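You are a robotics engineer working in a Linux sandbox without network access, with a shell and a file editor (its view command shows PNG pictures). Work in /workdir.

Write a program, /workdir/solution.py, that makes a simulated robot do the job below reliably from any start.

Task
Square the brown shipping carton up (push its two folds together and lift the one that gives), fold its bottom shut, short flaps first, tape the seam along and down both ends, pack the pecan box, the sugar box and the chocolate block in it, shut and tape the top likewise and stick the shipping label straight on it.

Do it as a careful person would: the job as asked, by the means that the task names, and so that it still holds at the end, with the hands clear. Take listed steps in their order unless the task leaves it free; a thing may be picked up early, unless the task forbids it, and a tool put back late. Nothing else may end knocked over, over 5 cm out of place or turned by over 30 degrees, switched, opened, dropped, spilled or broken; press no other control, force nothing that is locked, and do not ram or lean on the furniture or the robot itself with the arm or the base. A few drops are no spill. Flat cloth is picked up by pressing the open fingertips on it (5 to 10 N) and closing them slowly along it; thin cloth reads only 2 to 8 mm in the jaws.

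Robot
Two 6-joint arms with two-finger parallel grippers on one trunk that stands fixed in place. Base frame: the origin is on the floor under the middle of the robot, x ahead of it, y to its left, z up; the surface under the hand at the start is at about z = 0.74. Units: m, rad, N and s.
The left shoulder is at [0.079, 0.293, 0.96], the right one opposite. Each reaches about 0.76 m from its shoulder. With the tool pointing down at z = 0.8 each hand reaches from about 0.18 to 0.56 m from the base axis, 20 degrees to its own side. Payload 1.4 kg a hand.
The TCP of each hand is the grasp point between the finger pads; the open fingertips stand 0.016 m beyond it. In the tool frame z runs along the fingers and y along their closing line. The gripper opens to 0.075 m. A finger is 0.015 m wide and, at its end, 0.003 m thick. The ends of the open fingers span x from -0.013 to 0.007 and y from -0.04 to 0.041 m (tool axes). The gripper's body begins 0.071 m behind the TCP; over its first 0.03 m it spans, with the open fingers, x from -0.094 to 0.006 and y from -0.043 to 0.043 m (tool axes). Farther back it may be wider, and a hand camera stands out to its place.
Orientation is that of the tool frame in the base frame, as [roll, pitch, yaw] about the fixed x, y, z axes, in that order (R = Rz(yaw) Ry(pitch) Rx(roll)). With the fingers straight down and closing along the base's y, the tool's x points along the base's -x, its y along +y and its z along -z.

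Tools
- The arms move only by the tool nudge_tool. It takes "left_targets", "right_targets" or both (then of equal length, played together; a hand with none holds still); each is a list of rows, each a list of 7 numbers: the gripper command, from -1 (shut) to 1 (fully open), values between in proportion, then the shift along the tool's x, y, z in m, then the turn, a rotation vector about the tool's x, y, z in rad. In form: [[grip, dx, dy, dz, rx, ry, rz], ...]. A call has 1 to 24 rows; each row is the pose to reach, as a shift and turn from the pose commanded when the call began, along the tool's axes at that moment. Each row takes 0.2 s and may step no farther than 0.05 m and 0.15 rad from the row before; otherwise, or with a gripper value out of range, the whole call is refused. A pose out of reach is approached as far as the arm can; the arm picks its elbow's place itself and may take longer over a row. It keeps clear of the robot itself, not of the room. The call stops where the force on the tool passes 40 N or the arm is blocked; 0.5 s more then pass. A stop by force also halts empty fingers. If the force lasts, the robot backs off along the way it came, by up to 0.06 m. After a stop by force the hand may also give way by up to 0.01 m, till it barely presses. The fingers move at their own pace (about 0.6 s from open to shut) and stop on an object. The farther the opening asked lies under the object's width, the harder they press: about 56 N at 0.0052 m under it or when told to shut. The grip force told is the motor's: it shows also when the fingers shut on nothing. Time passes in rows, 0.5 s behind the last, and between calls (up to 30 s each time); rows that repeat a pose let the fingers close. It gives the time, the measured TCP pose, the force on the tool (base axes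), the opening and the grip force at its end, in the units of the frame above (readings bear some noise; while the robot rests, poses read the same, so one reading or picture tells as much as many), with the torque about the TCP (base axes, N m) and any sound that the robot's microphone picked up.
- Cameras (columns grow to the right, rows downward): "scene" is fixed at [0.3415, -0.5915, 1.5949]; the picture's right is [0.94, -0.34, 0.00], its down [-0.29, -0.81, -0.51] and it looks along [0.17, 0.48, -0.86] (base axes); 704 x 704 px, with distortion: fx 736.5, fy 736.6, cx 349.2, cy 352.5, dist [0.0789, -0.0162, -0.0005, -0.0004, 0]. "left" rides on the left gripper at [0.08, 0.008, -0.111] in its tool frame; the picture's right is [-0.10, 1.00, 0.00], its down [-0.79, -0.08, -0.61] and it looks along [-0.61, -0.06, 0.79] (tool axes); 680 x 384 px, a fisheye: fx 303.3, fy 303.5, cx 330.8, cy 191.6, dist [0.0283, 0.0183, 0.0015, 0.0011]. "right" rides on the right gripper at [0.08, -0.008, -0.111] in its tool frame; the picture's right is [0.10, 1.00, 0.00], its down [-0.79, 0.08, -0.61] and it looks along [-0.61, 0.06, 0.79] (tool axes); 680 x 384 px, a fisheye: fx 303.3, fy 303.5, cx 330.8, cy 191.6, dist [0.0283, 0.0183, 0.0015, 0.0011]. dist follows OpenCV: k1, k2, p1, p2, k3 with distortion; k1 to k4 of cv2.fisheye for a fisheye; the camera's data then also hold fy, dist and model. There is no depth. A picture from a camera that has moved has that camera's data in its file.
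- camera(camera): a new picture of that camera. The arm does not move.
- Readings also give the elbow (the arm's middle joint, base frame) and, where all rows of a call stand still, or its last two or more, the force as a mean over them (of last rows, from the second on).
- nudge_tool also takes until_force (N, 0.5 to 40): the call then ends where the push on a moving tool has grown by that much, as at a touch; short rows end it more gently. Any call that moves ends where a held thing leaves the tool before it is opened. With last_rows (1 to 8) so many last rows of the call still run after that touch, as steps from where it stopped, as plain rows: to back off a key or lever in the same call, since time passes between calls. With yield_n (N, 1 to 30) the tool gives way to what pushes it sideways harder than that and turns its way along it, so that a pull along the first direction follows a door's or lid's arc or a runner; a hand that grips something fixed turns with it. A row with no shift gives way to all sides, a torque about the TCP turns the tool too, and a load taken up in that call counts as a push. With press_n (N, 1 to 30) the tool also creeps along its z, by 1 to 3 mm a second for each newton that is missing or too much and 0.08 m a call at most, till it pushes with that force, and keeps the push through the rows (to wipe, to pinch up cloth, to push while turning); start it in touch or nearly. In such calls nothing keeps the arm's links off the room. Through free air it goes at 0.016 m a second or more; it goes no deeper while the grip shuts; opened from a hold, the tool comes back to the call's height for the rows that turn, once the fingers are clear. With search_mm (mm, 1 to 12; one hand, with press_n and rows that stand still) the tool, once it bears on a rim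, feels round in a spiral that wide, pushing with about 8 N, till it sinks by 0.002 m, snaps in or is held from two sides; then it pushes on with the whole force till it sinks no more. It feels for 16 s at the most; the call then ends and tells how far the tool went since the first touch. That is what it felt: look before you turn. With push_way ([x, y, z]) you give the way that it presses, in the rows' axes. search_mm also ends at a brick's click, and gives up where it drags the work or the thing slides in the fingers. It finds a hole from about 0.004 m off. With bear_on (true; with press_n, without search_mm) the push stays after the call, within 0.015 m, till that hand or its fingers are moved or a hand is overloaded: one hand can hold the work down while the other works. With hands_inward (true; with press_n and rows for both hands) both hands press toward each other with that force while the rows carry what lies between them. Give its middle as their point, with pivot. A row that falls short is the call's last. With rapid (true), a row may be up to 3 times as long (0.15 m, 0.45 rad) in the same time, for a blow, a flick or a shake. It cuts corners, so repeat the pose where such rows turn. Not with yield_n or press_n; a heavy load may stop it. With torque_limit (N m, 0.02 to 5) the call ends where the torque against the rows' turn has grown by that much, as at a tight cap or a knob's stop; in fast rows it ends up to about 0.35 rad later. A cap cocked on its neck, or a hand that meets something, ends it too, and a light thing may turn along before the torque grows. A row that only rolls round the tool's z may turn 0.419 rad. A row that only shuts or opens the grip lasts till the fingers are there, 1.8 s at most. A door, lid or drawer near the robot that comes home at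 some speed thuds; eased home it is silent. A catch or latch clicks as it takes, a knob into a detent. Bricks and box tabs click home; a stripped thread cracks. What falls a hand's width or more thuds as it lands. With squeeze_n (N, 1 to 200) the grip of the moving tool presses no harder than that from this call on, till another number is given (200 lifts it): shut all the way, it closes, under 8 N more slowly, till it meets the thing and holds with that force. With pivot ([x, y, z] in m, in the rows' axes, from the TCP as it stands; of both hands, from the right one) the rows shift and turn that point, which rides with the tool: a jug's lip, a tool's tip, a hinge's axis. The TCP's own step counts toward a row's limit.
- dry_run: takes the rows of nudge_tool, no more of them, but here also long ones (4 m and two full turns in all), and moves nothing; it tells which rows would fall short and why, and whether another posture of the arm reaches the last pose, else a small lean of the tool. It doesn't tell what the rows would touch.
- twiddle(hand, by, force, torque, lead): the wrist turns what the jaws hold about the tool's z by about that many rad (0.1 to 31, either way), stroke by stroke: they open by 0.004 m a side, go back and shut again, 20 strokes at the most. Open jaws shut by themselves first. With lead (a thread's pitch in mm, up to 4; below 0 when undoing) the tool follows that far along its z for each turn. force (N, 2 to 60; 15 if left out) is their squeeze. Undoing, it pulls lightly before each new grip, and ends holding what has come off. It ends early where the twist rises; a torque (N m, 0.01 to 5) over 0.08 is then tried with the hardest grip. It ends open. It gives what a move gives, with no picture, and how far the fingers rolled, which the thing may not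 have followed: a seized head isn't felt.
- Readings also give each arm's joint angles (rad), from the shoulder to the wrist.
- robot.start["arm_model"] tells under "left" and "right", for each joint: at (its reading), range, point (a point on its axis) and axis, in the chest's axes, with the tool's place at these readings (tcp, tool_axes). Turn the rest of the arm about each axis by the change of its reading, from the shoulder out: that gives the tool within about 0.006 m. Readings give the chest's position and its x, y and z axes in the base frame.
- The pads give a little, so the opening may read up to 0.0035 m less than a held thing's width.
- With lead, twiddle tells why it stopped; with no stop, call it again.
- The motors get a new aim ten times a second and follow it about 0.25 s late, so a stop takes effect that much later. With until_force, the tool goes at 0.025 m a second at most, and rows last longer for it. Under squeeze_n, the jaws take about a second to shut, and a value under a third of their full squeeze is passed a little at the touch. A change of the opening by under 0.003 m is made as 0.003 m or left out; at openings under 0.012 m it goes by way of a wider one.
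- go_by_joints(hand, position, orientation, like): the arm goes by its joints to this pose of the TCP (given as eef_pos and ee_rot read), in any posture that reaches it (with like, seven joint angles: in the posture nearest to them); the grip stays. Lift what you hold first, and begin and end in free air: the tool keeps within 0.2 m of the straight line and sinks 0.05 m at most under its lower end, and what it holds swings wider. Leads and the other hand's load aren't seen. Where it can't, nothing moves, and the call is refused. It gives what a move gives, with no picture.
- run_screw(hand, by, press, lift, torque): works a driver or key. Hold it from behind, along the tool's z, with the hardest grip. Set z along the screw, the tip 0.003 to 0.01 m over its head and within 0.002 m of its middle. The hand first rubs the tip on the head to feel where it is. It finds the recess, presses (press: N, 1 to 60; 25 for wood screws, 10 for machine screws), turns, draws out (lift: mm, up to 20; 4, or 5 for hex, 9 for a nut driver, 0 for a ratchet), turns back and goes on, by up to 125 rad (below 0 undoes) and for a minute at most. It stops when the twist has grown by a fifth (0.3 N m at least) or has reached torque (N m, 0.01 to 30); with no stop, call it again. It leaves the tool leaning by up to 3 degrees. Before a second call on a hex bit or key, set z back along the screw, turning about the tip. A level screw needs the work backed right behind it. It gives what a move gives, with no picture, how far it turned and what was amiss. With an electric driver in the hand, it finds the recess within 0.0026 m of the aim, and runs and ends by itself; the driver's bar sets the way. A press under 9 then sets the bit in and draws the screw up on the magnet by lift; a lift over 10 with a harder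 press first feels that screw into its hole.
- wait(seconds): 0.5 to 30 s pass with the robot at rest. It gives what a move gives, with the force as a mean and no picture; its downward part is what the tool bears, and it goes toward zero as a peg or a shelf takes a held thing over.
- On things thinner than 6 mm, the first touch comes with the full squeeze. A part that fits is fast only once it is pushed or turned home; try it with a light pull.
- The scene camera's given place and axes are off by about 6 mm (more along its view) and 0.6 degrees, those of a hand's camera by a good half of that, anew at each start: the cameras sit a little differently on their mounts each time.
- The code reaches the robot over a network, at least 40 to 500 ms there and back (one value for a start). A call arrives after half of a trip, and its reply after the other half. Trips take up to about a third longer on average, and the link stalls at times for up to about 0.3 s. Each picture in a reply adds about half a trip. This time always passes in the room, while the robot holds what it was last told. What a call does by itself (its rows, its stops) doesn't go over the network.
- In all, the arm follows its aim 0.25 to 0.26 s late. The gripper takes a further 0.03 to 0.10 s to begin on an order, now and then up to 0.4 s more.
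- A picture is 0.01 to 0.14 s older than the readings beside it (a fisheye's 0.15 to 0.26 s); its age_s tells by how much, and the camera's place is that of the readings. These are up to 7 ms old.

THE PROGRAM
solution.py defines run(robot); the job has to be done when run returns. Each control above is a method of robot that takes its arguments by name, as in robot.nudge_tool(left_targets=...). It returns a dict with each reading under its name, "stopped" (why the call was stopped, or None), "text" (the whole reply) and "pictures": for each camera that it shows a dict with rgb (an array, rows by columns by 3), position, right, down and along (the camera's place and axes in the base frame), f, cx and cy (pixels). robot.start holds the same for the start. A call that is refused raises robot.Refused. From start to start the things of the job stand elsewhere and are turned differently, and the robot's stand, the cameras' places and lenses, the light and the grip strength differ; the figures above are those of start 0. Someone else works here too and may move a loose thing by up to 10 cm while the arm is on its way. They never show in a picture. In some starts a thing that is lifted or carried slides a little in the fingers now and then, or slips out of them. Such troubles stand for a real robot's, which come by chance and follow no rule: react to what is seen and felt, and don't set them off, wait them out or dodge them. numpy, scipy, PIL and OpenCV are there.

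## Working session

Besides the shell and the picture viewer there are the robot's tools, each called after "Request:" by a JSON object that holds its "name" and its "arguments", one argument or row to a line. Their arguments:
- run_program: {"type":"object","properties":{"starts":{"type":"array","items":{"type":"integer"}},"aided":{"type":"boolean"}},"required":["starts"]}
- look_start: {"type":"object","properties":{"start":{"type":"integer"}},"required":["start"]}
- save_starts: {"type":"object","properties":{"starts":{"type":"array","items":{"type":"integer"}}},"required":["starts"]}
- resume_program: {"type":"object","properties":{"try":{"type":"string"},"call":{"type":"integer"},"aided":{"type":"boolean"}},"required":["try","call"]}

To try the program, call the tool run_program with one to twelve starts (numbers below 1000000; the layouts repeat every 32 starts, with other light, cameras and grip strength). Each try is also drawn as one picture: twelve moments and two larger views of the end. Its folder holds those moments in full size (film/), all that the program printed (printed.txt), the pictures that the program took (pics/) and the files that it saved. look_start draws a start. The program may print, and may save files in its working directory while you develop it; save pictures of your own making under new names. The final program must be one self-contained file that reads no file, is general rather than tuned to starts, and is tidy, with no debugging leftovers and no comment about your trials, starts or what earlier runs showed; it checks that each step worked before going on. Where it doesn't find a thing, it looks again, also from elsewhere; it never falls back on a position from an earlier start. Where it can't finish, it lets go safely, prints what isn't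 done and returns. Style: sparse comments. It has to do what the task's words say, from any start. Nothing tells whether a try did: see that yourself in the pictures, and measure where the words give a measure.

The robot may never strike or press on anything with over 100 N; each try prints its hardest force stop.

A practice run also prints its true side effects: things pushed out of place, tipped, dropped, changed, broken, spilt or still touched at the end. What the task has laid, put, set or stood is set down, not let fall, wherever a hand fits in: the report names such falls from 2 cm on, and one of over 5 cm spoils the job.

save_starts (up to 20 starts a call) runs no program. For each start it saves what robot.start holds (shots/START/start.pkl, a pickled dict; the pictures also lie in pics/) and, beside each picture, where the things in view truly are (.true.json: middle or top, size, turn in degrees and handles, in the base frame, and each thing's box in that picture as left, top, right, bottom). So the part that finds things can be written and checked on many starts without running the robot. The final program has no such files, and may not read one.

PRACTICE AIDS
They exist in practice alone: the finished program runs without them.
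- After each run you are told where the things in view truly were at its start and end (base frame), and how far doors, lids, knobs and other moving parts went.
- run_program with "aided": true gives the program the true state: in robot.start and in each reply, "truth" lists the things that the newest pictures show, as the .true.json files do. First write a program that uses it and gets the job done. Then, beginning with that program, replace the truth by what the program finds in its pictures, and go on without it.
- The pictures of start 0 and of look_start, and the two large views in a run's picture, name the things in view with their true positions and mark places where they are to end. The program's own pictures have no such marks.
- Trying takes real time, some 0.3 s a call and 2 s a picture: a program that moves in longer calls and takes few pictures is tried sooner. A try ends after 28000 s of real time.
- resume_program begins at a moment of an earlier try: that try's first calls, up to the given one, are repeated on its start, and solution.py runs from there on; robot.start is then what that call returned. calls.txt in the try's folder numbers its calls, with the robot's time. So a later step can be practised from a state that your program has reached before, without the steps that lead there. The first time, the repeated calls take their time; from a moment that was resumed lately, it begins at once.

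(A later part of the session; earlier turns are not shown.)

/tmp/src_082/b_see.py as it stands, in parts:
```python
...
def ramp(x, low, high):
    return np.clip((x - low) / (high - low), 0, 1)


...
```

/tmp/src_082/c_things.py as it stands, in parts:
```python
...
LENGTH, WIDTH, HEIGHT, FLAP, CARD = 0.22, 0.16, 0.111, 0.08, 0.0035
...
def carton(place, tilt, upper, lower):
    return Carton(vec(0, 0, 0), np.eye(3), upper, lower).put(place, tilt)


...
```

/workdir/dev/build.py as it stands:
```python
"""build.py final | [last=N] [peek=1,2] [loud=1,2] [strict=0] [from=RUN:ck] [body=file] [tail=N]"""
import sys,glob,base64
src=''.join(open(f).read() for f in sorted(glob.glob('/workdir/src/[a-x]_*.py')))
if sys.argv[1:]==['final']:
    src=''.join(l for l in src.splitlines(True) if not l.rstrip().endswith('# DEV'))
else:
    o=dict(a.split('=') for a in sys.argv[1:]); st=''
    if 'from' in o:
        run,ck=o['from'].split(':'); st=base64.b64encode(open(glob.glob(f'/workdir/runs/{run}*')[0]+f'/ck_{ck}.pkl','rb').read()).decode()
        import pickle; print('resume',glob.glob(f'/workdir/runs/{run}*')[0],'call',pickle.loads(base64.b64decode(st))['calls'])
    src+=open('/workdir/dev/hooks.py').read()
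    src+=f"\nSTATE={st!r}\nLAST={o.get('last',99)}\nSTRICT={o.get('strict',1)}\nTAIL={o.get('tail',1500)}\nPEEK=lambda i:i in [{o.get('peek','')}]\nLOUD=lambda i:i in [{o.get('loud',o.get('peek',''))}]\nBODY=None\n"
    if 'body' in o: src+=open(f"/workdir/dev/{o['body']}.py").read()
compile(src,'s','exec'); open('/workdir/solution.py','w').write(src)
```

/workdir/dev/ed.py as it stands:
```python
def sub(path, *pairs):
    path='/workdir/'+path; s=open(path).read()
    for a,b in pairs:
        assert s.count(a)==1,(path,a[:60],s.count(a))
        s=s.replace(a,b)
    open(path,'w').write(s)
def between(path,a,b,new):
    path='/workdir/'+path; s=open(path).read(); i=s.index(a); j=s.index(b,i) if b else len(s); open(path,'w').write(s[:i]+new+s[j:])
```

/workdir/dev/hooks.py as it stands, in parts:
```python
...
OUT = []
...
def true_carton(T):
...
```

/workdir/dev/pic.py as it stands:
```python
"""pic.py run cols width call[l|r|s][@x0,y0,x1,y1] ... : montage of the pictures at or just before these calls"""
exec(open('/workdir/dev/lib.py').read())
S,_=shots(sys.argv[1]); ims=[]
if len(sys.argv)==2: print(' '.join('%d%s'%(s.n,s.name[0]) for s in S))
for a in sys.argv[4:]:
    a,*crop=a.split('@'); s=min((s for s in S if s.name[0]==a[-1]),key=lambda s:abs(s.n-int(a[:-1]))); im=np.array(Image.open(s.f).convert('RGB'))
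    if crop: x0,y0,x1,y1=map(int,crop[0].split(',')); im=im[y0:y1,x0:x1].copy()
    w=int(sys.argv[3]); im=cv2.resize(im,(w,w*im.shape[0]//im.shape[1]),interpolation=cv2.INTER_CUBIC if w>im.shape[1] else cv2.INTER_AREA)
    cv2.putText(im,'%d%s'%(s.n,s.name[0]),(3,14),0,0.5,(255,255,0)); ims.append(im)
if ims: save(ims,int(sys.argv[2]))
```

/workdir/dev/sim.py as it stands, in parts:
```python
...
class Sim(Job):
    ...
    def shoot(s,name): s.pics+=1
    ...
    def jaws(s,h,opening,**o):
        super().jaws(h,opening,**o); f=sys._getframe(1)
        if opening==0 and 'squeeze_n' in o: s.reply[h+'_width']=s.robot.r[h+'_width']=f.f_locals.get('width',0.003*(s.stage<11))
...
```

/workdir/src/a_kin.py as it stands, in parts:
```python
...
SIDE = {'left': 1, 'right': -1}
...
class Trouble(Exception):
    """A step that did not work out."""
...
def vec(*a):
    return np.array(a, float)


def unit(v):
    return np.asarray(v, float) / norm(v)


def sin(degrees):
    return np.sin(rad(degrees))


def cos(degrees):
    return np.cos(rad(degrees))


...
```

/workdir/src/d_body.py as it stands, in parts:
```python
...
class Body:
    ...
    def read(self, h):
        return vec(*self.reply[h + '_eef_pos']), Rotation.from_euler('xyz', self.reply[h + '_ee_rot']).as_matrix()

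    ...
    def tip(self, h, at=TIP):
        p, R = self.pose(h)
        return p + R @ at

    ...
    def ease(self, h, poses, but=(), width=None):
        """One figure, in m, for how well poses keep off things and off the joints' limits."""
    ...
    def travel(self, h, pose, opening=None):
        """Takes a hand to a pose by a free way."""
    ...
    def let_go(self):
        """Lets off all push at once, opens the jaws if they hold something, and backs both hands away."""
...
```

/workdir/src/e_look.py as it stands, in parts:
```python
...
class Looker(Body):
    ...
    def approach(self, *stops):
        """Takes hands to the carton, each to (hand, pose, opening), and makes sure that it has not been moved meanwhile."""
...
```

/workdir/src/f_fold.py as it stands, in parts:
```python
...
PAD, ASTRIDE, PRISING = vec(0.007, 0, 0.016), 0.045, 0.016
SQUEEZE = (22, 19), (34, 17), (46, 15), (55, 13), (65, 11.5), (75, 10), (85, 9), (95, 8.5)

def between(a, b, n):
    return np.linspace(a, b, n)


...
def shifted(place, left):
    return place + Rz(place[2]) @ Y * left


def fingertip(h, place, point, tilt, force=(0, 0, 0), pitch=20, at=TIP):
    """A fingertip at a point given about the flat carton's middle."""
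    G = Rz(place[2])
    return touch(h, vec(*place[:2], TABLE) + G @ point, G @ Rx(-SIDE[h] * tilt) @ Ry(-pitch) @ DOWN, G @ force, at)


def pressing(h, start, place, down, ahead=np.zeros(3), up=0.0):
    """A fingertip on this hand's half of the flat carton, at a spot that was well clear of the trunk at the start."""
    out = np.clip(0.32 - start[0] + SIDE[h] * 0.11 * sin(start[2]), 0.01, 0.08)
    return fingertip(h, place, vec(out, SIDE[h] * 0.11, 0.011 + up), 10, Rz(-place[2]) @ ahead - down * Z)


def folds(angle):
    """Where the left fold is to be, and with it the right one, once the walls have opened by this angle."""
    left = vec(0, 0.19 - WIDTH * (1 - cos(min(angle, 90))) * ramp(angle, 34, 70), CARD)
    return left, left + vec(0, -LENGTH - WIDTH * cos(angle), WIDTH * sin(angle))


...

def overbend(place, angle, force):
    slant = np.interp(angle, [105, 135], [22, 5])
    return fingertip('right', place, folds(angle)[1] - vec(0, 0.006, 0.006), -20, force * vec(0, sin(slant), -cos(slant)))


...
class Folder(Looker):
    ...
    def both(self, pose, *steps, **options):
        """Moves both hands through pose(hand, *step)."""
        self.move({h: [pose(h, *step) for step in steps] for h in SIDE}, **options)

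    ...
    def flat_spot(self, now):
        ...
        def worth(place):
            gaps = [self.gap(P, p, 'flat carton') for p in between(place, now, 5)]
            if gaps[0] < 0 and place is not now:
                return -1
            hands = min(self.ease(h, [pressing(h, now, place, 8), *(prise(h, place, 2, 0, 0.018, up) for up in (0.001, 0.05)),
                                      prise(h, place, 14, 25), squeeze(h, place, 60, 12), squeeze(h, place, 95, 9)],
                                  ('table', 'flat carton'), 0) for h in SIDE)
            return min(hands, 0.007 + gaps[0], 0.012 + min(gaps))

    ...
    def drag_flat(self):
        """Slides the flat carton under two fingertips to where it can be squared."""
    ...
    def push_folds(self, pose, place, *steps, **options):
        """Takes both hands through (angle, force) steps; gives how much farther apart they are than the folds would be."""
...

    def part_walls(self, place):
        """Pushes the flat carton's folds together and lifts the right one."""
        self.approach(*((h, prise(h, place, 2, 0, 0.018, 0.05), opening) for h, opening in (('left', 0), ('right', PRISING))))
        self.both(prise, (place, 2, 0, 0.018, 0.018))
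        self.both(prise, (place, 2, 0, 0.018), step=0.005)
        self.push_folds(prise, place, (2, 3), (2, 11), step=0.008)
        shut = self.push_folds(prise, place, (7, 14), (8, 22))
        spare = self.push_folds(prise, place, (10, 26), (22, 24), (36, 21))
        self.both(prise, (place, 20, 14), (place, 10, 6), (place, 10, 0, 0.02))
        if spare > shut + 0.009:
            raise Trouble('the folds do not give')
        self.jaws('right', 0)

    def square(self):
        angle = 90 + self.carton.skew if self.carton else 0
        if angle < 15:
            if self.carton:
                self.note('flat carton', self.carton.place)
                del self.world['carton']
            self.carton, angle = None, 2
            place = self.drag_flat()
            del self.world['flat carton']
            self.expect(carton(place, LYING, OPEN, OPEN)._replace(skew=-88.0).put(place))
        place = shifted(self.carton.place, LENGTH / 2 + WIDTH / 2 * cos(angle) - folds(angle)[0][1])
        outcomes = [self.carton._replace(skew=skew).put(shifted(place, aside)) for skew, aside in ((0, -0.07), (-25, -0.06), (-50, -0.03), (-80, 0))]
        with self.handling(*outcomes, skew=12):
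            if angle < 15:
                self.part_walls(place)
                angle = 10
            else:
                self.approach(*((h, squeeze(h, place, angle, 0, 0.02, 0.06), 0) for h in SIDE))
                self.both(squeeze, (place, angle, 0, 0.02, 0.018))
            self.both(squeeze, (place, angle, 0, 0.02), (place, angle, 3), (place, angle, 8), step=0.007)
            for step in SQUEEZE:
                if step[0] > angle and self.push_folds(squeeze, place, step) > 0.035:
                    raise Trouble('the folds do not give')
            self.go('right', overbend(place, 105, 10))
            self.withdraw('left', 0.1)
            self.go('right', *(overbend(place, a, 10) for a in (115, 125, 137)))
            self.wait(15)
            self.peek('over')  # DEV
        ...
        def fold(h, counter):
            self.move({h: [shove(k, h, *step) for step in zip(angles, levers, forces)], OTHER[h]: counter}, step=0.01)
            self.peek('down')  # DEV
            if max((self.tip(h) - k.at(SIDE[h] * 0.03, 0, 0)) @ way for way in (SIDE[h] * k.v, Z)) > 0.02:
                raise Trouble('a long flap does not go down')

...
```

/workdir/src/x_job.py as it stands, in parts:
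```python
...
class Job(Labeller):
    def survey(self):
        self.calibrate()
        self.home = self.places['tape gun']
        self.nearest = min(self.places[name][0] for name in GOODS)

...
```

Request:
{"name": "run_program", "arguments": {
  "starts": [1,2,9,10],
  "aided": true
}}

```text
start 1: the program ran to its end; ended at 137 s after 82 calls; force stops 1, the hardest at 40 N; side effects: kit carton right is still touched; kit carton left is still touched; picture: runs/088_start1/film.png
truly, at the start (base frame, m): pecan box middle [0.453, 0.21, 0.762], turned -87.0 degrees; brown shipping carton inside top [0.425, 0.0, 0.823], turned -90.0 degrees; sugar box middle [0.365, -0.35, 0.762], turned -92.0 degrees; chocolate block middle [0.348, 0.23, 0.753], turned 180.0 degrees; shipping label middle [0.568, 0.21, 0.815], turned -90.0 degrees; brown shipping carton back bottom flap middle [0.379, -0.16, 0.751], turned to 0.0 degrees (shut 90.0, open 0.0); brown shipping carton front bottom flap middle [0.379, 0.0, 0.742], turned to 0.0 degrees (shut 90.0, open 0.0); brown shipping carton right bottom flap middle [0.383, -0.19, 0.745], turned to -0.0 degrees (shut 90.0, open 0.0); brown shipping carton left bottom flap middle [0.383, 0.03, 0.748], turned to 0.0 degrees (shut 90.0, open 0.0); brown shipping carton back wall middle [0.475, -0.16, 0.751], turned to 178.0 degrees (shut 90.0, open 0.0); brown shipping carton right wall middle [0.475, -0.19, 0.745], turned to 2.0 degrees (shut 90.0, open 0.0); brown shipping carton left wall middle [0.475, 0.03, 0.748], turned to 2.0 degrees (shut 90.0, open 0.0); brown shipping carton back top flap middle [0.571, -0.16, 0.751], turned to 0.0 degrees (shut 90.0, open 0.0); brown shipping carton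 front top flap middle [0.571, 0.0, 0.742], turned to 0.0 degrees (shut 90.0, open 0.0); brown shipping carton right top flap middle [0.567, -0.19, 0.745], turned to -0.0 degrees (shut 90.0, open 0.0); brown shipping carton left top flap middle [0.567, 0.03, 0.748], turned to 0.0 degrees (shut 90.0, open 0.0)
truly, at the end (base frame, m): brown shipping carton middle [0.39, 0.027, 0.748], turned -80.0 degrees; pecan box middle [0.453, 0.215, 0.762], turned -84.0 degrees; brown shipping carton inside top [0.341, 0.023, 0.829], turned -80.0 degrees; sugar box middle [0.365, -0.35, 0.762], turned -92.0 degrees; chocolate block middle [0.348, 0.23, 0.753], turned 180.0 degrees; shipping label middle [0.568, 0.21, 0.815], turned -90.0 degrees; brown shipping carton left wall middle [0.381, 0.08, 0.8], turned to 40.7 degrees (shut 90.0, open 0.0); brown shipping carton right wall middle [0.419, -0.14, 0.81], turned to 40.7 degrees (shut 90.0, open 0.0); brown shipping carton left bottom flap middle [0.29, 0.064, 0.8], turned to 0.0 degrees (shut 90.0, open 0.0); brown shipping carton back wall middle [0.41, -0.087, 0.862], turned to 139.3 degrees (shut 90.0, open 0.0); brown shipping carton right bottom flap middle [0.328, -0.155, 0.809], turned to -0.0 degrees (shut 90.0, open 0.0); brown shipping carton right top flap middle [0.51, -0.124, 0.809], turned to -0.0 degrees (shut 90.0, open 0.0); brown shipping carton left top flap middle [0.472, 0.095, 0.8], turned to 0.1 degrees (shut 90.0, open 0.0); brown shipping carton front bottom flap middle [0.295, 0.011, 0.748], turned to 0.2 degrees (shut 90.0, open 0.0); brown shipping carton back bottom flap middle [0.315, -0.103, 0.862], turned to 0.0 degrees (shut 90.0, open 0.0); brown shipping carton back top flap middle [0.505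, -0.07, 0.862], turned to 0.0 degrees (shut 90.0, open 0.0)
truly, parts that move: brown shipping carton back bottom flap turns from 90 (shut) to 0 (open) degrees: 0 at the start, 0 to 0 on the way, 0 at the end; brown shipping carton front bottom flap turns from 90 (shut) to 0 (open) degrees: 0 at the start, 0 to 0.2 on the way, 0.2 at the end; brown shipping carton right bottom flap turns from 90 (shut) to 0 (open) degrees: -0 at the start, -0 to -0 on the way, -0 at the end; brown shipping carton left bottom flap turns from 90 (shut) to 0 (open) degrees: 0 at the start, 0 to 0 on the way, 0 at the end; brown shipping carton back wall turns from 90 (shut) to 0 (open) degrees: 178 at the start, 131.6 to 178 on the way, 139.3 at the end; brown shipping carton right wall turns from 90 (shut) to 0 (open) degrees: 2 at the start, 2 to 48.5 on the way, 40.7 at the end; brown shipping carton left wall turns from 90 (shut) to 0 (open) degrees: 2 at the start, 2 to 48.5 on the way, 40.7 at the end; brown shipping carton back top flap turns from 90 (shut) to 0 (open) degrees: 0 at the start, 0 to 0 on the way, 0 at the end
                                                                                                                                                                                                                                                                                                                                                                                                                                                                                                                                                                                                                                                                                                                                                                                                                                                                                                                                                                                                                                                                                                                                                                                                                                                                                                                 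                                                                                                                                                                                                                                                                                                                                                                                                                                                            
[0]
[1]
saw flat ca (464 -82 0) e(-11 -2 0) 0.90 3.1
flat [ 0.464 -0.082 -0.478] -> [ 0.38 -0.06 10.  ]
saw flat ca (461 -81 0) e(-14 -1 0) 0.86 2.2
saw flat ca (460 -49 11) e(61 9 1) 0.22 3.1
saw flat ca (389 -60 10) e(-9 -1 -1) 0.88 2.7
flat [ 0.389 -0.06   9.721] -> [ 0.38 -0.06 10.  ]
saw k (390 -60 10) sk-87 [0 0 0 0] 0.90 2.6 | c(398 -58 747) y10 th2 
push (2, 11) spare 3 c(398 -47 747) y7 th2  
push (8, 22) spare -4 c(402 -49 756) y8 th8  
push (36, 21) spare -9 c(398 -25 804) y8 th48  
push (22, 19) spare -14 c(398 -35 781) y8 th27  
push (34, 17) spare -15 c(398 -26 796) y8 th40  
FAIL handling: stopped in row 3 (left hand): the force on the tool passed its limit at 40 N (the readings are from after the stop); the commanded pose is now the mea
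calls 82 time 136 real 209

start 2: the program ran to its end; ended at 114 s after 69 calls; force stops 1, the hardest at 40 N; side effects: none; picture: runs/088_start2/film.png
truly, at the start (base frame, m): pecan box middle [0.379, 0.396, 0.762], turned -109.0 degrees; brown shipping carton inside top [0.367, 0.157, 0.823], turned -125.0 degrees; sugar box middle [0.312, -0.25, 0.762], turned -111.0 degrees; chocolate block middle [0.273, 0.351, 0.753], turned 81.0 degrees; shipping label middle [0.478, 0.347, 0.815], turned -87.0 degrees; label feeder middle [0.504, 0.349, 0.777], turned -87.0 degrees; brown shipping carton left bottom flap middle [0.349, 0.206, 0.748], turned to 0.0 degrees (shut 90.0, open 0.0); brown shipping carton front bottom flap middle [0.328, 0.183, 0.742], turned to 0.0 degrees (shut 90.0, open 0.0); brown shipping carton left wall middle [0.425, 0.153, 0.748], turned to 2.0 degrees (shut 90.0, open 0.0); red tape gun middle [0.555, -0.271, 0.769], turned 12.0 degrees; brown shipping carton right top flap middle [0.376, -0.08, 0.745], turned to -0.0 degrees (shut 90.0, open 0.0); brown shipping carton back top flap middle [0.396, -0.058, 0.751], turned to 0.0 degrees (shut 90.0, open 0.0); brown shipping carton left top flap middle [0.501, 0.101, 0.748], turned to 0.0 degrees (shut 90.0, open 0.0); brown shipping carton right wall middle [0.299, -0.028, 0.745], turned to 2.0 degrees (shut 90.0, open 0.0); brown shipping carton back bottom flap middle [0.237, 0.052, 0.751], turned to 0.0 degrees (shut 90.0, open 0.0); brown shipping carton front top flap middle [0.487, 0.074, 0.742], turned to 0.0 degrees (shut 90.0, open 0.0)
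truly, at the end (base frame, m): brown shipping carton middle [0.343, 0.123, 0.742], turned -83.0 degrees; pecan box middle [0.379, 0.396, 0.762], turned -109.0 degrees; brown shipping carton inside top [0.294, 0.117, 0.823], turned -83.0 degrees; sugar box middle [0.312, -0.25, 0.762], turned -111.0 degrees; chocolate block middle [0.273, 0.351, 0.753], turned 81.0 degrees; shipping label middle [0.478, 0.347, 0.815], turned -87.0 degrees; brown shipping carton left wall middle [0.339, 0.153, 0.748], turned to 2.0 degrees (shut 90.0, open 0.0); brown shipping carton right wall middle [0.367, -0.066, 0.745], turned to 2.0 degrees (shut 90.0, open 0.0); brown shipping carton left bottom flap middle [0.247, 0.141, 0.748], turned to 0.0 degrees (shut 90.0, open 0.0); brown shipping carton back wall middle [0.363, -0.035, 0.751], turned to 178.0 degrees (shut 90.0, open 0.0); brown shipping carton right bottom flap middle [0.275, -0.077, 0.745], turned to 0.0 degrees (shut 90.0, open 0.0); brown shipping carton right top flap middle [0.458, -0.054, 0.745], turned to 0.0 degrees (shut 90.0, open 0.0); brown shipping carton left top flap middle [0.431, 0.165, 0.748], turned to 0.0 degrees (shut 90.0, open 0.0); brown shipping carton front bottom flap middle [0.247, 0.111, 0.742], turned to 0.1 degrees (shut 90.0, open 0.0); brown shipping carton back bottom flap middle [0.267, -0.048, 0.751], turned to 0.0 degrees (shut 90.0, open 0.0); brown shipping carton back top flap middle [0.459, -0.023, 0.751], turned to 0.0 degrees (shut 90.0, open 0.0)
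truly, parts that move: brown shipping carton left bottom flap turns from 90 (shut) to 0 (open) degrees: 0 at the start, 0 to 0 on the way, 0 at the end; brown shipping carton front bottom flap turns from 90 (shut) to 0 (open) degrees: 0 at the start, 0 to 0.1 on the way, 0.1 at the end; brown shipping carton left wall turns from 90 (shut) to 0 (open) degrees: 2 at the start, 2 to 2 on the way, 2 at the end; brown shipping carton right top flap turns from 90 (shut) to 0 (open) degrees: -0 at the start, -0 to -0 on the way, 0 at the end; brown shipping carton back top flap turns from 90 (shut) to 0 (open) degrees: 0 at the start, 0 to 0 on the way, 0 at the end; brown shipping carton left top flap turns from 90 (shut) to 0 (open) degrees: 0 at the start, 0 to 0 on the way, 0 at the end; brown shipping carton right wall turns from 90 (shut) to 0 (open) degrees: 2 at the start, 2 to 2 on the way, 2 at the end; brown shipping carton back bottom flap turns from 90 (shut) to 0 (open) degrees: 0 at the start, 0 to 0 on the way, 0 at the end
                                                                                                                                                                                                                                                                                                                                                                                                                                                                                                                                                                                                                                                                                                                                                                                                                                                                                                                                                                                                                                                                                                                                                                                                                                                                                                                                                                                                      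                                                                                                                                                                                                                                                                                                                                                                                                                                                                                                                                                                                                                   
[0]
[1]
saw flat ca (353 62 -34) e(-10 -1 1) 0.98 3.4
flat [  0.353   0.062 -34.296] -> [ 0.36  0.02 10.  ]
saw flat ca (353 62 -35) e(-9 0 0) 0.91 2.5
saw flat ca (344 56 -38) e(-12 29 -47) 0.06 4.1
saw flat ca (347 28 9) e(-10 1 0) 0.96 4.0
flat [0.347 0.028 9.034] -> [0.347 0.028 9.034]
saw k (349 25 9) sk-88 [ 1  0 -1  1] 0.85 3.8 | c(356 27 747) y9 th2 
FAIL handling: stopped in row 8 (right hand): the force on the tool passed its limit at 40 N (the readings are from after the stop); the commanded pose is now the me
calls 69 time 113 real 177

start 9: the program ran to its end; ended at 148 s after 84 calls; force stops 1, the hardest at 40 N; side effects: kit carton right is still touched; kit carton left is still touched; picture: runs/088_start9/film.png
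truly, at the start (base frame, m): brown shipping carton middle [0.425, 0.0, 0.742], turned -90.0 degrees; pecan box middle [0.367, 0.239, 0.762], turned -77.0 degrees; brown shipping carton inside top [0.375, 0.0, 0.823], turned -90.0 degrees; sugar box middle [0.315, -0.35, 0.762], turned -92.0 degrees; chocolate block middle [0.267, 0.226, 0.753], turned 104.0 degrees; shipping label middle [0.518, 0.21, 0.815], turned -90.0 degrees; brown shipping carton front bottom flap middle [0.329, 0.0, 0.742], turned to 0.0 degrees (shut 90.0, open 0.0); brown shipping carton left bottom flap middle [0.333, 0.03, 0.748], turned to 0.0 degrees (shut 90.0, open 0.0); brown shipping carton back bottom flap middle [0.329, -0.16, 0.751], turned to 0.0 degrees (shut 90.0, open 0.0); brown shipping carton left wall middle [0.425, 0.03, 0.748], turned to 2.0 degrees (shut 90.0, open 0.0); brown shipping carton back wall middle [0.425, -0.16, 0.751], turned to 178.0 degrees (shut 90.0, open 0.0); brown shipping carton left top flap middle [0.517, 0.03, 0.748], turned to 0.0 degrees (shut 90.0, open 0.0); brown shipping carton front top flap middle [0.521, 0.0, 0.742], turned to 0.0 degrees (shut 90.0, open 0.0); brown shipping carton back top flap middle [0.521, -0.16, 0.751], turned to 0.0 degrees (shut 90.0, open 0.0); label feeder middle [0.544, 0.21, 0.777], turned -90.0 degrees
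truly, at the end (base frame, m): brown shipping carton middle [0.404, 0.006, 0.75], turned -73.0 degrees; pecan box middle [0.367, 0.239, 0.762], turned -77.0 degrees; brown shipping carton inside top [0.355, -0.003, 0.831], turned -73.0 degrees; sugar box middle [0.315, -0.35, 0.762], turned -92.0 degrees; chocolate block middle [0.267, 0.226, 0.753], turned 104.0 degrees; shipping label middle [0.518, 0.21, 0.815], turned -90.0 degrees; brown shipping carton left wall middle [0.388, 0.058, 0.802], turned to 41.3 degrees (shut 90.0, open 0.0); brown shipping carton right wall middle [0.454, -0.154, 0.816], turned to 41.3 degrees (shut 90.0, open 0.0); brown shipping carton left bottom flap middle [0.3, 0.031, 0.802], turned to 0.0 degrees (shut 90.0, open 0.0); brown shipping carton right bottom flap middle [0.366, -0.181, 0.816], turned to -0.0 degrees (shut 90.0, open 0.0); brown shipping carton back wall middle [0.437, -0.101, 0.868], turned to 138.7 degrees (shut 90.0, open 0.0); brown shipping carton left top flap middle [0.476, 0.086, 0.802], turned to 0.1 degrees (shut 90.0, open 0.0); brown shipping carton right top flap middle [0.542, -0.126, 0.816], turned to -0.0 degrees (shut 90.0, open 0.0); brown shipping carton back bottom flap middle [0.345, -0.13, 0.868], turned to 0.0 degrees (shut 90.0, open 0.0); brown shipping carton front bottom flap middle [0.312, -0.023, 0.75], turned to 0.1 degrees (shut 90.0, open 0.0); brown shipping carton front top flap middle [0.496, 0.034, 0.75], turned to 0.1 degrees (shut 90.0, open 0.0)
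truly, parts that move: brown shipping carton front bottom flap turns from 90 (shut) to 0 (open) degrees: 0 at the start, 0 to 0.1 on the way, 0.1 at the end; brown shipping carton left bottom flap turns from 90 (shut) to 0 (open) degrees: 0 at the start, 0 to 0 on the way, 0 at the end; brown shipping carton back bottom flap turns from 90 (shut) to 0 (open) degrees: 0 at the start, 0 to 0 on the way, 0 at the end; brown shipping carton left wall turns from 90 (shut) to 0 (open) degrees: 2 at the start, 2 to 51.8 on the way, 41.3 at the end; brown shipping carton back wall turns from 90 (shut) to 0 (open) degrees: 178 at the start, 128.2 to 178 on the way, 138.7 at the end; brown shipping carton left top flap turns from 90 (shut) to 0 (open) degrees: 0 at the start, 0 to 0.1 on the way, 0.1 at the end; brown shipping carton front top flap turns from 90 (shut) to 0 (open) degrees: 0 at the start, 0 to 0.1 on the way, 0.1 at the end; brown shipping carton back top flap turns from 90 (shut) to 0 (open) degrees: 0 at the start, 0 to 0 on the way, 0 at the end
                                                                                                                                                                                                                                                                                                                                                                                                                                                                                                                                                                                                                                                                                                                                                                                                                                                                                                                                                                                                                                                                                                                                                                                                                                                                                                                                                                                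                                                                                                                                                                                                                                                                                                                                                                                   
[0]
[1]
saw flat ca (430 -80 0) e(5 0 0) 0.94 2.9
flat [ 0.43  -0.08   0.123] -> [ 0.44 -0.08 20.  ]
saw flat ca (431 -78 0) e(6 2 0) 0.89 2.2
saw flat ca (434 -80 18) e(6 1 0) 0.96 3.0
flat [ 0.434 -0.08  17.927] -> [ 0.434 -0.08  17.927]
saw k (439 -78 18) sk-88 [-1  0  2  0] 0.94 3.1 | c(428 -80 747) y18 th2 
push (2, 11) spare 4 c(425 -71 747) y16 th2  
push (8, 22) spare -3 c(426 -72 756) y16 th8  
push (36, 21) spare -10 c(419 -47 805) y16 th49  
push (22, 19) spare -14 c(423 -62 781) y16 th27  
push (34, 17) spare -15 c(420 -52 797) y16 th41  
push (46, 15) spare -15 c(419 -46 807) y16 th51  
FAIL handling: stopped in row 2 (left hand): the force on the tool passed its limit at 40 N (the readings are from after the stop); the commanded pose is now the mea
calls 84 time 147 real 226

start 10: the program ran to its end; ended at 100 s after 69 calls; force stops 1, the hardest at 40 N; side effects: none; picture: runs/088_start10/film.png
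truly, at the start (base frame, m): brown shipping carton middle [0.402, 0.057, 0.742], turned -82.0 degrees; pecan box middle [0.449, 0.386, 0.762], turned -100.0 degrees; brown shipping carton inside top [0.353, 0.049, 0.823], turned -82.0 degrees; sugar box middle [0.401, -0.325, 0.762], turned -86.0 degrees; chocolate block middle [0.408, 0.248, 0.753], turned 94.0 degrees; shipping label middle [0.607, 0.24, 0.815], turned -110.0 degrees; brown shipping carton back bottom flap middle [0.33, -0.116, 0.751], turned to 0.0 degrees (shut 90.0, open 0.0); brown shipping carton front bottom flap middle [0.306, 0.043, 0.742], turned to 0.0 degrees (shut 90.0, open 0.0); brown shipping carton left bottom flap middle [0.306, 0.073, 0.748], turned to 0.0 degrees (shut 90.0, open 0.0); brown shipping carton right bottom flap middle [0.338, -0.145, 0.745], turned to -0.0 degrees (shut 90.0, open 0.0); brown shipping carton back wall middle [0.425, -0.102, 0.751], turned to 178.0 degrees (shut 90.0, open 0.0); brown shipping carton left wall middle [0.397, 0.086, 0.748], turned to 2.0 degrees (shut 90.0, open 0.0); brown shipping carton right wall middle [0.429, -0.132, 0.745], turned to 2.0 degrees (shut 90.0, open 0.0); brown shipping carton left top flap middle [0.489, 0.1, 0.748], turned to 0.0 degrees (shut 90.0, open 0.0); brown shipping carton back top flap middle [0.52, -0.088, 0.751], turned to 0.0 degrees (shut 90.0, open 0.0); brown shipping carton front top flap middle [0.497, 0.071, 0.742], turned to 0.0 degrees (shut 90.0, open 0.0)
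truly, at the end (base frame, m): brown shipping carton middle [0.413, 0.034, 0.742], turned -82.0 degrees; pecan box middle [0.449, 0.386, 0.762], turned -100.0 degrees; brown shipping carton inside top [0.364, 0.027, 0.823], turned -82.0 degrees; sugar box middle [0.401, -0.325, 0.762], turned -86.0 degrees; chocolate block middle [0.408, 0.248, 0.753], turned 94.0 degrees; shipping label middle [0.607, 0.24, 0.815], turned -110.0 degrees; brown shipping carton left wall middle [0.409, 0.064, 0.748], turned to 2.0 degrees (shut 90.0, open 0.0); brown shipping carton right wall middle [0.439, -0.154, 0.745], turned to 2.0 degrees (shut 90.0, open 0.0); brown shipping carton left top flap middle [0.501, 0.076, 0.748], turned to 0.0 degrees (shut 90.0, open 0.0); brown shipping carton left bottom flap middle [0.318, 0.051, 0.748], turned to 0.0 degrees (shut 90.0, open 0.0); brown shipping carton back wall middle [0.435, -0.124, 0.751], turned to 178.0 degrees (shut 90.0, open 0.0); brown shipping carton right bottom flap middle [0.348, -0.167, 0.745], turned to -0.0 degrees (shut 90.0, open 0.0); brown shipping carton front top flap middle [0.509, 0.047, 0.742], turned to 0.1 degrees (shut 90.0, open 0.0); brown shipping carton front bottom flap middle [0.318, 0.021, 0.742], turned to 0.1 degrees (shut 90.0, open 0.0); brown shipping carton back bottom flap middle [0.34, -0.138, 0.751], turned to 0.0 degrees (shut 90.0, open 0.0); brown shipping carton back top flap middle [0.531, -0.111, 0.751], turned to 0.0 degrees (shut 90.0, open 0.0)
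truly, parts that move: brown shipping carton back bottom flap turns from 90 (shut) to 0 (open) degrees: 0 at the start, 0 to 0 on the way, 0 at the end; brown shipping carton front bottom flap turns from 90 (shut) to 0 (open) degrees: 0 at the start, 0 to 0.1 on the way, 0.1 at the end; brown shipping carton left bottom flap turns from 90 (shut) to 0 (open) degrees: 0 at the start, 0 to 0 on the way, 0 at the end; brown shipping carton right bottom flap turns from 90 (shut) to 0 (open) degrees: -0 at the start, -0 to -0 on the way, -0 at the end; brown shipping carton back wall turns from 90 (shut) to 0 (open) degrees: 178 at the start, 178 to 178 on the way, 178 at the end; brown shipping carton left wall turns from 90 (shut) to 0 (open) degrees: 2 at the start, 2 to 2 on the way, 2 at the end; brown shipping carton right wall turns from 90 (shut) to 0 (open) degrees: 2 at the start, 2 to 2 on the way, 2 at the end; brown shipping carton left top flap turns from 90 (shut) to 0 (open) degrees: 0 at the start, 0 to 0 on the way, 0 at the end
                                                                                                                                                                                                                                                                                                                                                                                                                                                                                                                                                                                                                                                                                                                                                                                                                                                                                                                                                                                                                                                                                                                                                                                                                                                                                                                                                                                              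                                                                                                                                                                                                                                                                                                                                                                                                                                                                                                                                                                                                                                                                            
[0]
[1]
saw flat ca (406 -10 10) e(-7 13 2) 0.87 3.2
flat [ 0.406 -0.01  10.36 ] -> [ 0.42 -0.04 10.  ]
saw flat ca (404 -9 11) e(-9 14 2) 0.85 1.9
saw flat ca (419 -32 10) e(-5 13 2) 0.88 3.4
flat [ 0.419 -0.032 10.024] -> [ 0.42 -0.04 10.  ]
saw k (419 -31 10) sk-87 [0 1 1 0] 0.94 2.5 | c(424 -44 747) y8 th2 
FAIL handling: stopped in row 7 (right hand): the force on the tool passed its limit at 40 N (the readings are from after the stop); the commanded pose is now the me
calls 69 time 99 real 164
```

```bash
cd /workdir; for s in 2 10; do grep -E '^#6[0-9]' runs/088_start$s/printed.txt | cut -c1-150; tail -7 runs/088_start$s/calls.txt | tr '\n' ';'; done; for s in 1 9; do grep -E '^#[678][0-9]  ' runs/088_start$s/printed.txt | cut -c1-150; done; python dev/pic.py 088_start10 1 600 69s@200,150,650,500
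```

```text
#65 saw k (349 25 9) sk-88 [ 1  0 -1  1] 0.85 3.8 | c(356 27 747) y9 th2 
#68 handling:1002 square:1214 part_walls:1192 push_folds:1180 both:1133 move:2047 move:763
63 106.6 s camera;64 106.9 s camera;65 107.2 s camera;66 108.9 s nudge_tool;67 111.0 s nudge_tool;68 113.3 s nudge_tool;69 113.5 s camera;#65 saw k (419 -31 10) sk-87 [0 1 1 0] 0.94 2.5 | c(424 -44 747) y8 th2 
#68 handling:1002 square:1214 part_walls:1192 push_folds:1180 both:1133 move:2047 move:763
63 93.3 s camera;64 93.5 s camera;65 93.7 s camera;66 95.2 s nudge_tool;67 97.5 s nudge_tool;68 99.3 s nudge_tool;69 99.5 s camera;#69     l(356 138 741) F[  4 -13 -11] r(414 -241 741) F[-1  6 -4]
#71     l(358 132 742) F[  5 -22  -8] r(420 -237 762) F[-4 17  0]
#73     l(358 132 741) F[  4 -21  -8] r(416 -199 846) F[-3 14 -8]
#78     l(356 139 740) F[  5 -21 -11] r(412 -211 796) F[-2 12 -5]
#80     l(356 140 739) F[  5 -19 -11] r(412 -193 826) F[-2 10 -6]
#69     l(373 109 745) F[  6 -14 -13] r(493 -257 741) F[-3  8 -4]
#71     l(375 105 746) F[ 10 -24 -12] r(491 -252 760) F[-6 18  0]
#73     l(375 105 744) F[  9 -22 -12] r(480 -214 845) F[-5 15 -7]
#78     l(374 108 744) F[  9 -21 -13] r(476 -232 795) F[-4 14 -6]
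#80     l(374 109 744) F[  8 -19 -13] r(472 -214 827) F[-3 12 -8]
#82     l(376 105 744) F[ 11 -24 -17] r(469 -200 847) F[-2  8 -6]
```

```bash
cd /workdir; cat > /tmp/e.py <<'EOF'
exec(open('/workdir/dev/ed.py').read())
F='src/f_fold.py'
between(F,'def folds','def overbend','''def folds(angle, shift=True):
    """Where the left fold is to be, and with it the right one, once the walls have opened by this angle."""
    left = vec(0, 0.19 - WIDTH * (1 - cos(min(angle, 90))) * ramp(angle, 10, 30) * shift, CARD)
    return left, left + vec(0, -LENGTH - WIDTH * cos(angle), WIDTH * sin(angle))


def prise(h, place, angle, force=0.0, down=0.0, off=0.0, up=0.0):
    """A fingertip's edge in the crease of each fold. The left one stands on the table as a stop;
    the right one gets its height from the other finger of its hand, which rests on the table."""
    (A, C), edge = folds(angle, False), PAD - SIDE[h] * (0.003 + (h == 'right') * PRISING / 2) * Y
    push = force * unit(A - C)
    if h == 'left':
        return fingertip(h, place, A + (up - 0.003) * Z, 25, vec(0, min(0, 4 - push[1]), -8 * (up == 0)), 14, edge)
    return fingertip(h, place, C + vec(0, -off, up - 0.002), 25, push - down * Z, 12, edge)


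def squeeze(h, place, angle, force=0.0, off=0.0, up=0.0):
    """Once the walls have parted, shut fingers lie against the folds."""
    (A, C), late = folds(angle), ramp(angle, 20, 35)
    push = force * unit(A - C)
    if h == 'left':
        return fingertip(h, place, A + vec(0, 0.008 - 0.004 * late + off, up - 0.0055 + 0.008 * late), np.interp(angle, [20, 55, 105], [7, 15, 57]),
                         vec(0, -push[1], -min(force, 2) * (1 - late) - 0.7 * push[2] * late))
    return fingertip(h, place, C + vec(0, -0.004 * ramp(angle, 20, 90) - off, up - 0.012), np.interp(angle, [20, 90], [7, -15]), push)


''')
sub(F,('''            hands = min(self.ease(h, [pressing(h, now, place, 8), *(prise(h, place, 2, 0, 0.018, up) for up in (0.001, 0.05)),
                                      prise(h, place, 14, 25), squeeze(h, place, 60, 12), squeeze(h, place, 95, 9)],
                                  ('table', 'flat carton'), 0) for h in SIDE)
''','''            stop = shifted(place, 0.014)
            hands = min(self.ease(h, [pressing(h, now, place, 8), *(prise(h, stop, 2, 0, 0, 0.03, up) for up in (0.001, 0.05)), prise(h, stop, 10, 26),
                                      *(squeeze(h, stop, *step) for step in ((12, 0, 0.01), (60, 12), (95, 9)))],
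                                  ('table', 'flat carton'), 0) for h in SIDE)
'''))
between(F,'    def part_walls','    def square','''    def part_walls(self, place):
        """Pushes the flat carton's folds together and lifts the right one."""
        self.approach(*((h, prise(h, place, 2, 0, 0, 0.03, 0.05), opening) for h, opening in (('left', 0), ('right', PRISING))))
        self.both(prise, (place, 2, 0, 0, 0.03, 0.018))
        self.both(prise, (place, 2, 0, 5, 0.03), step=0.005)
        self.push_folds(prise, place, (2, 0, 2, 0.03), (2, 2, 2), (2, 8, 2), step=0.005)
        shut = self.push_folds(prise, place, (7, 14), (8, 22))
        spare = self.push_folds(prise, place, (10, 26), (22, 22), (33, 18))
        self.both(prise, (place, 20, 12), (place, 12, 5), (place, 12, 0, 0, 0.02))
        if spare > shut + 0.008:
            raise Trouble('the folds do not give')
        self.jaws('right', 0)

''')
sub(F,("place = shifted(self.carton.place, LENGTH / 2","place = shifted(self.carton.place, 0.014 * (angle < 15) + LENGTH / 2"),
("                angle = 10\n","                angle = 12\n"),
("(place, angle, 0, 0.02), (place, angle, 3), (place, angle, 8), step=0.007)","(place, angle, 0, 0.012), (place, angle, 3), (place, angle, 10), step=0.008)"),
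("SQUEEZE = (22, 19), (34, 17)","SQUEEZE = (22, 19), (30, 18), (38, 16)"))
EOF
python /tmp/e.py; cat > dev/b5.py <<'EOF'
def BODY(job):
    job.survey(); job.stage = 1
    configs = [(2, 0.005), (1, 0.005), (3.5, 0.003), (0, 0.008), (2, 0.003)] * 2
    r = int(abs(job.first['c back wall']['centre'][0]) * 1e4) % 5; configs = configs[r:] + configs[:r]; R = []
    for down, step in configs:
        place = shifted(job.drag_flat(), 0.014); res = '-'
        try:
            for h, g in zip(SIDE, (0, PRISING)): job.travel(h, prise(h, place, 2, 0, 0, 0.03, 0.05), g)
            job.both(prise, (place, 2, 0, 0, 0.03, 0.018))
            job.both(prise, (place, 2, 0, 5, 0.03), step=0.005); z0 = job.tip('right')[2]
            d = job.push_folds(prise, place, (2, 0, down, 0.03), (2, 2, down), (2, 8, down), step=step); z1 = job.tip('right')[2]
            for f in (14, 18, 22, 27):
                job.both(prise, (place, 7, f))
                job.shoot('scene'); k = true_carton(job.seen)
                if k and k[2] > 4: res = str(f); break
            res += '(%d,%d)' % (d * 1e3, (z1 - z0) * 1e3)
            job.both(prise, (place, 7, 8), (place, 2, 2), (place, 2, 0, 0, 0.016, 0.001), (place, 2, 0, 0, 0.016, 0.04))
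        except Trouble as t: res += '!'; print(t); job.let_go()
        R.append('%s/%d:%s' % (down, step * 1e3, res))
    OUT[:] = [' '.join(R)]
EOF
python dev/build.py body=b5 loud=99 tail=300
```

```text
(no output)
```

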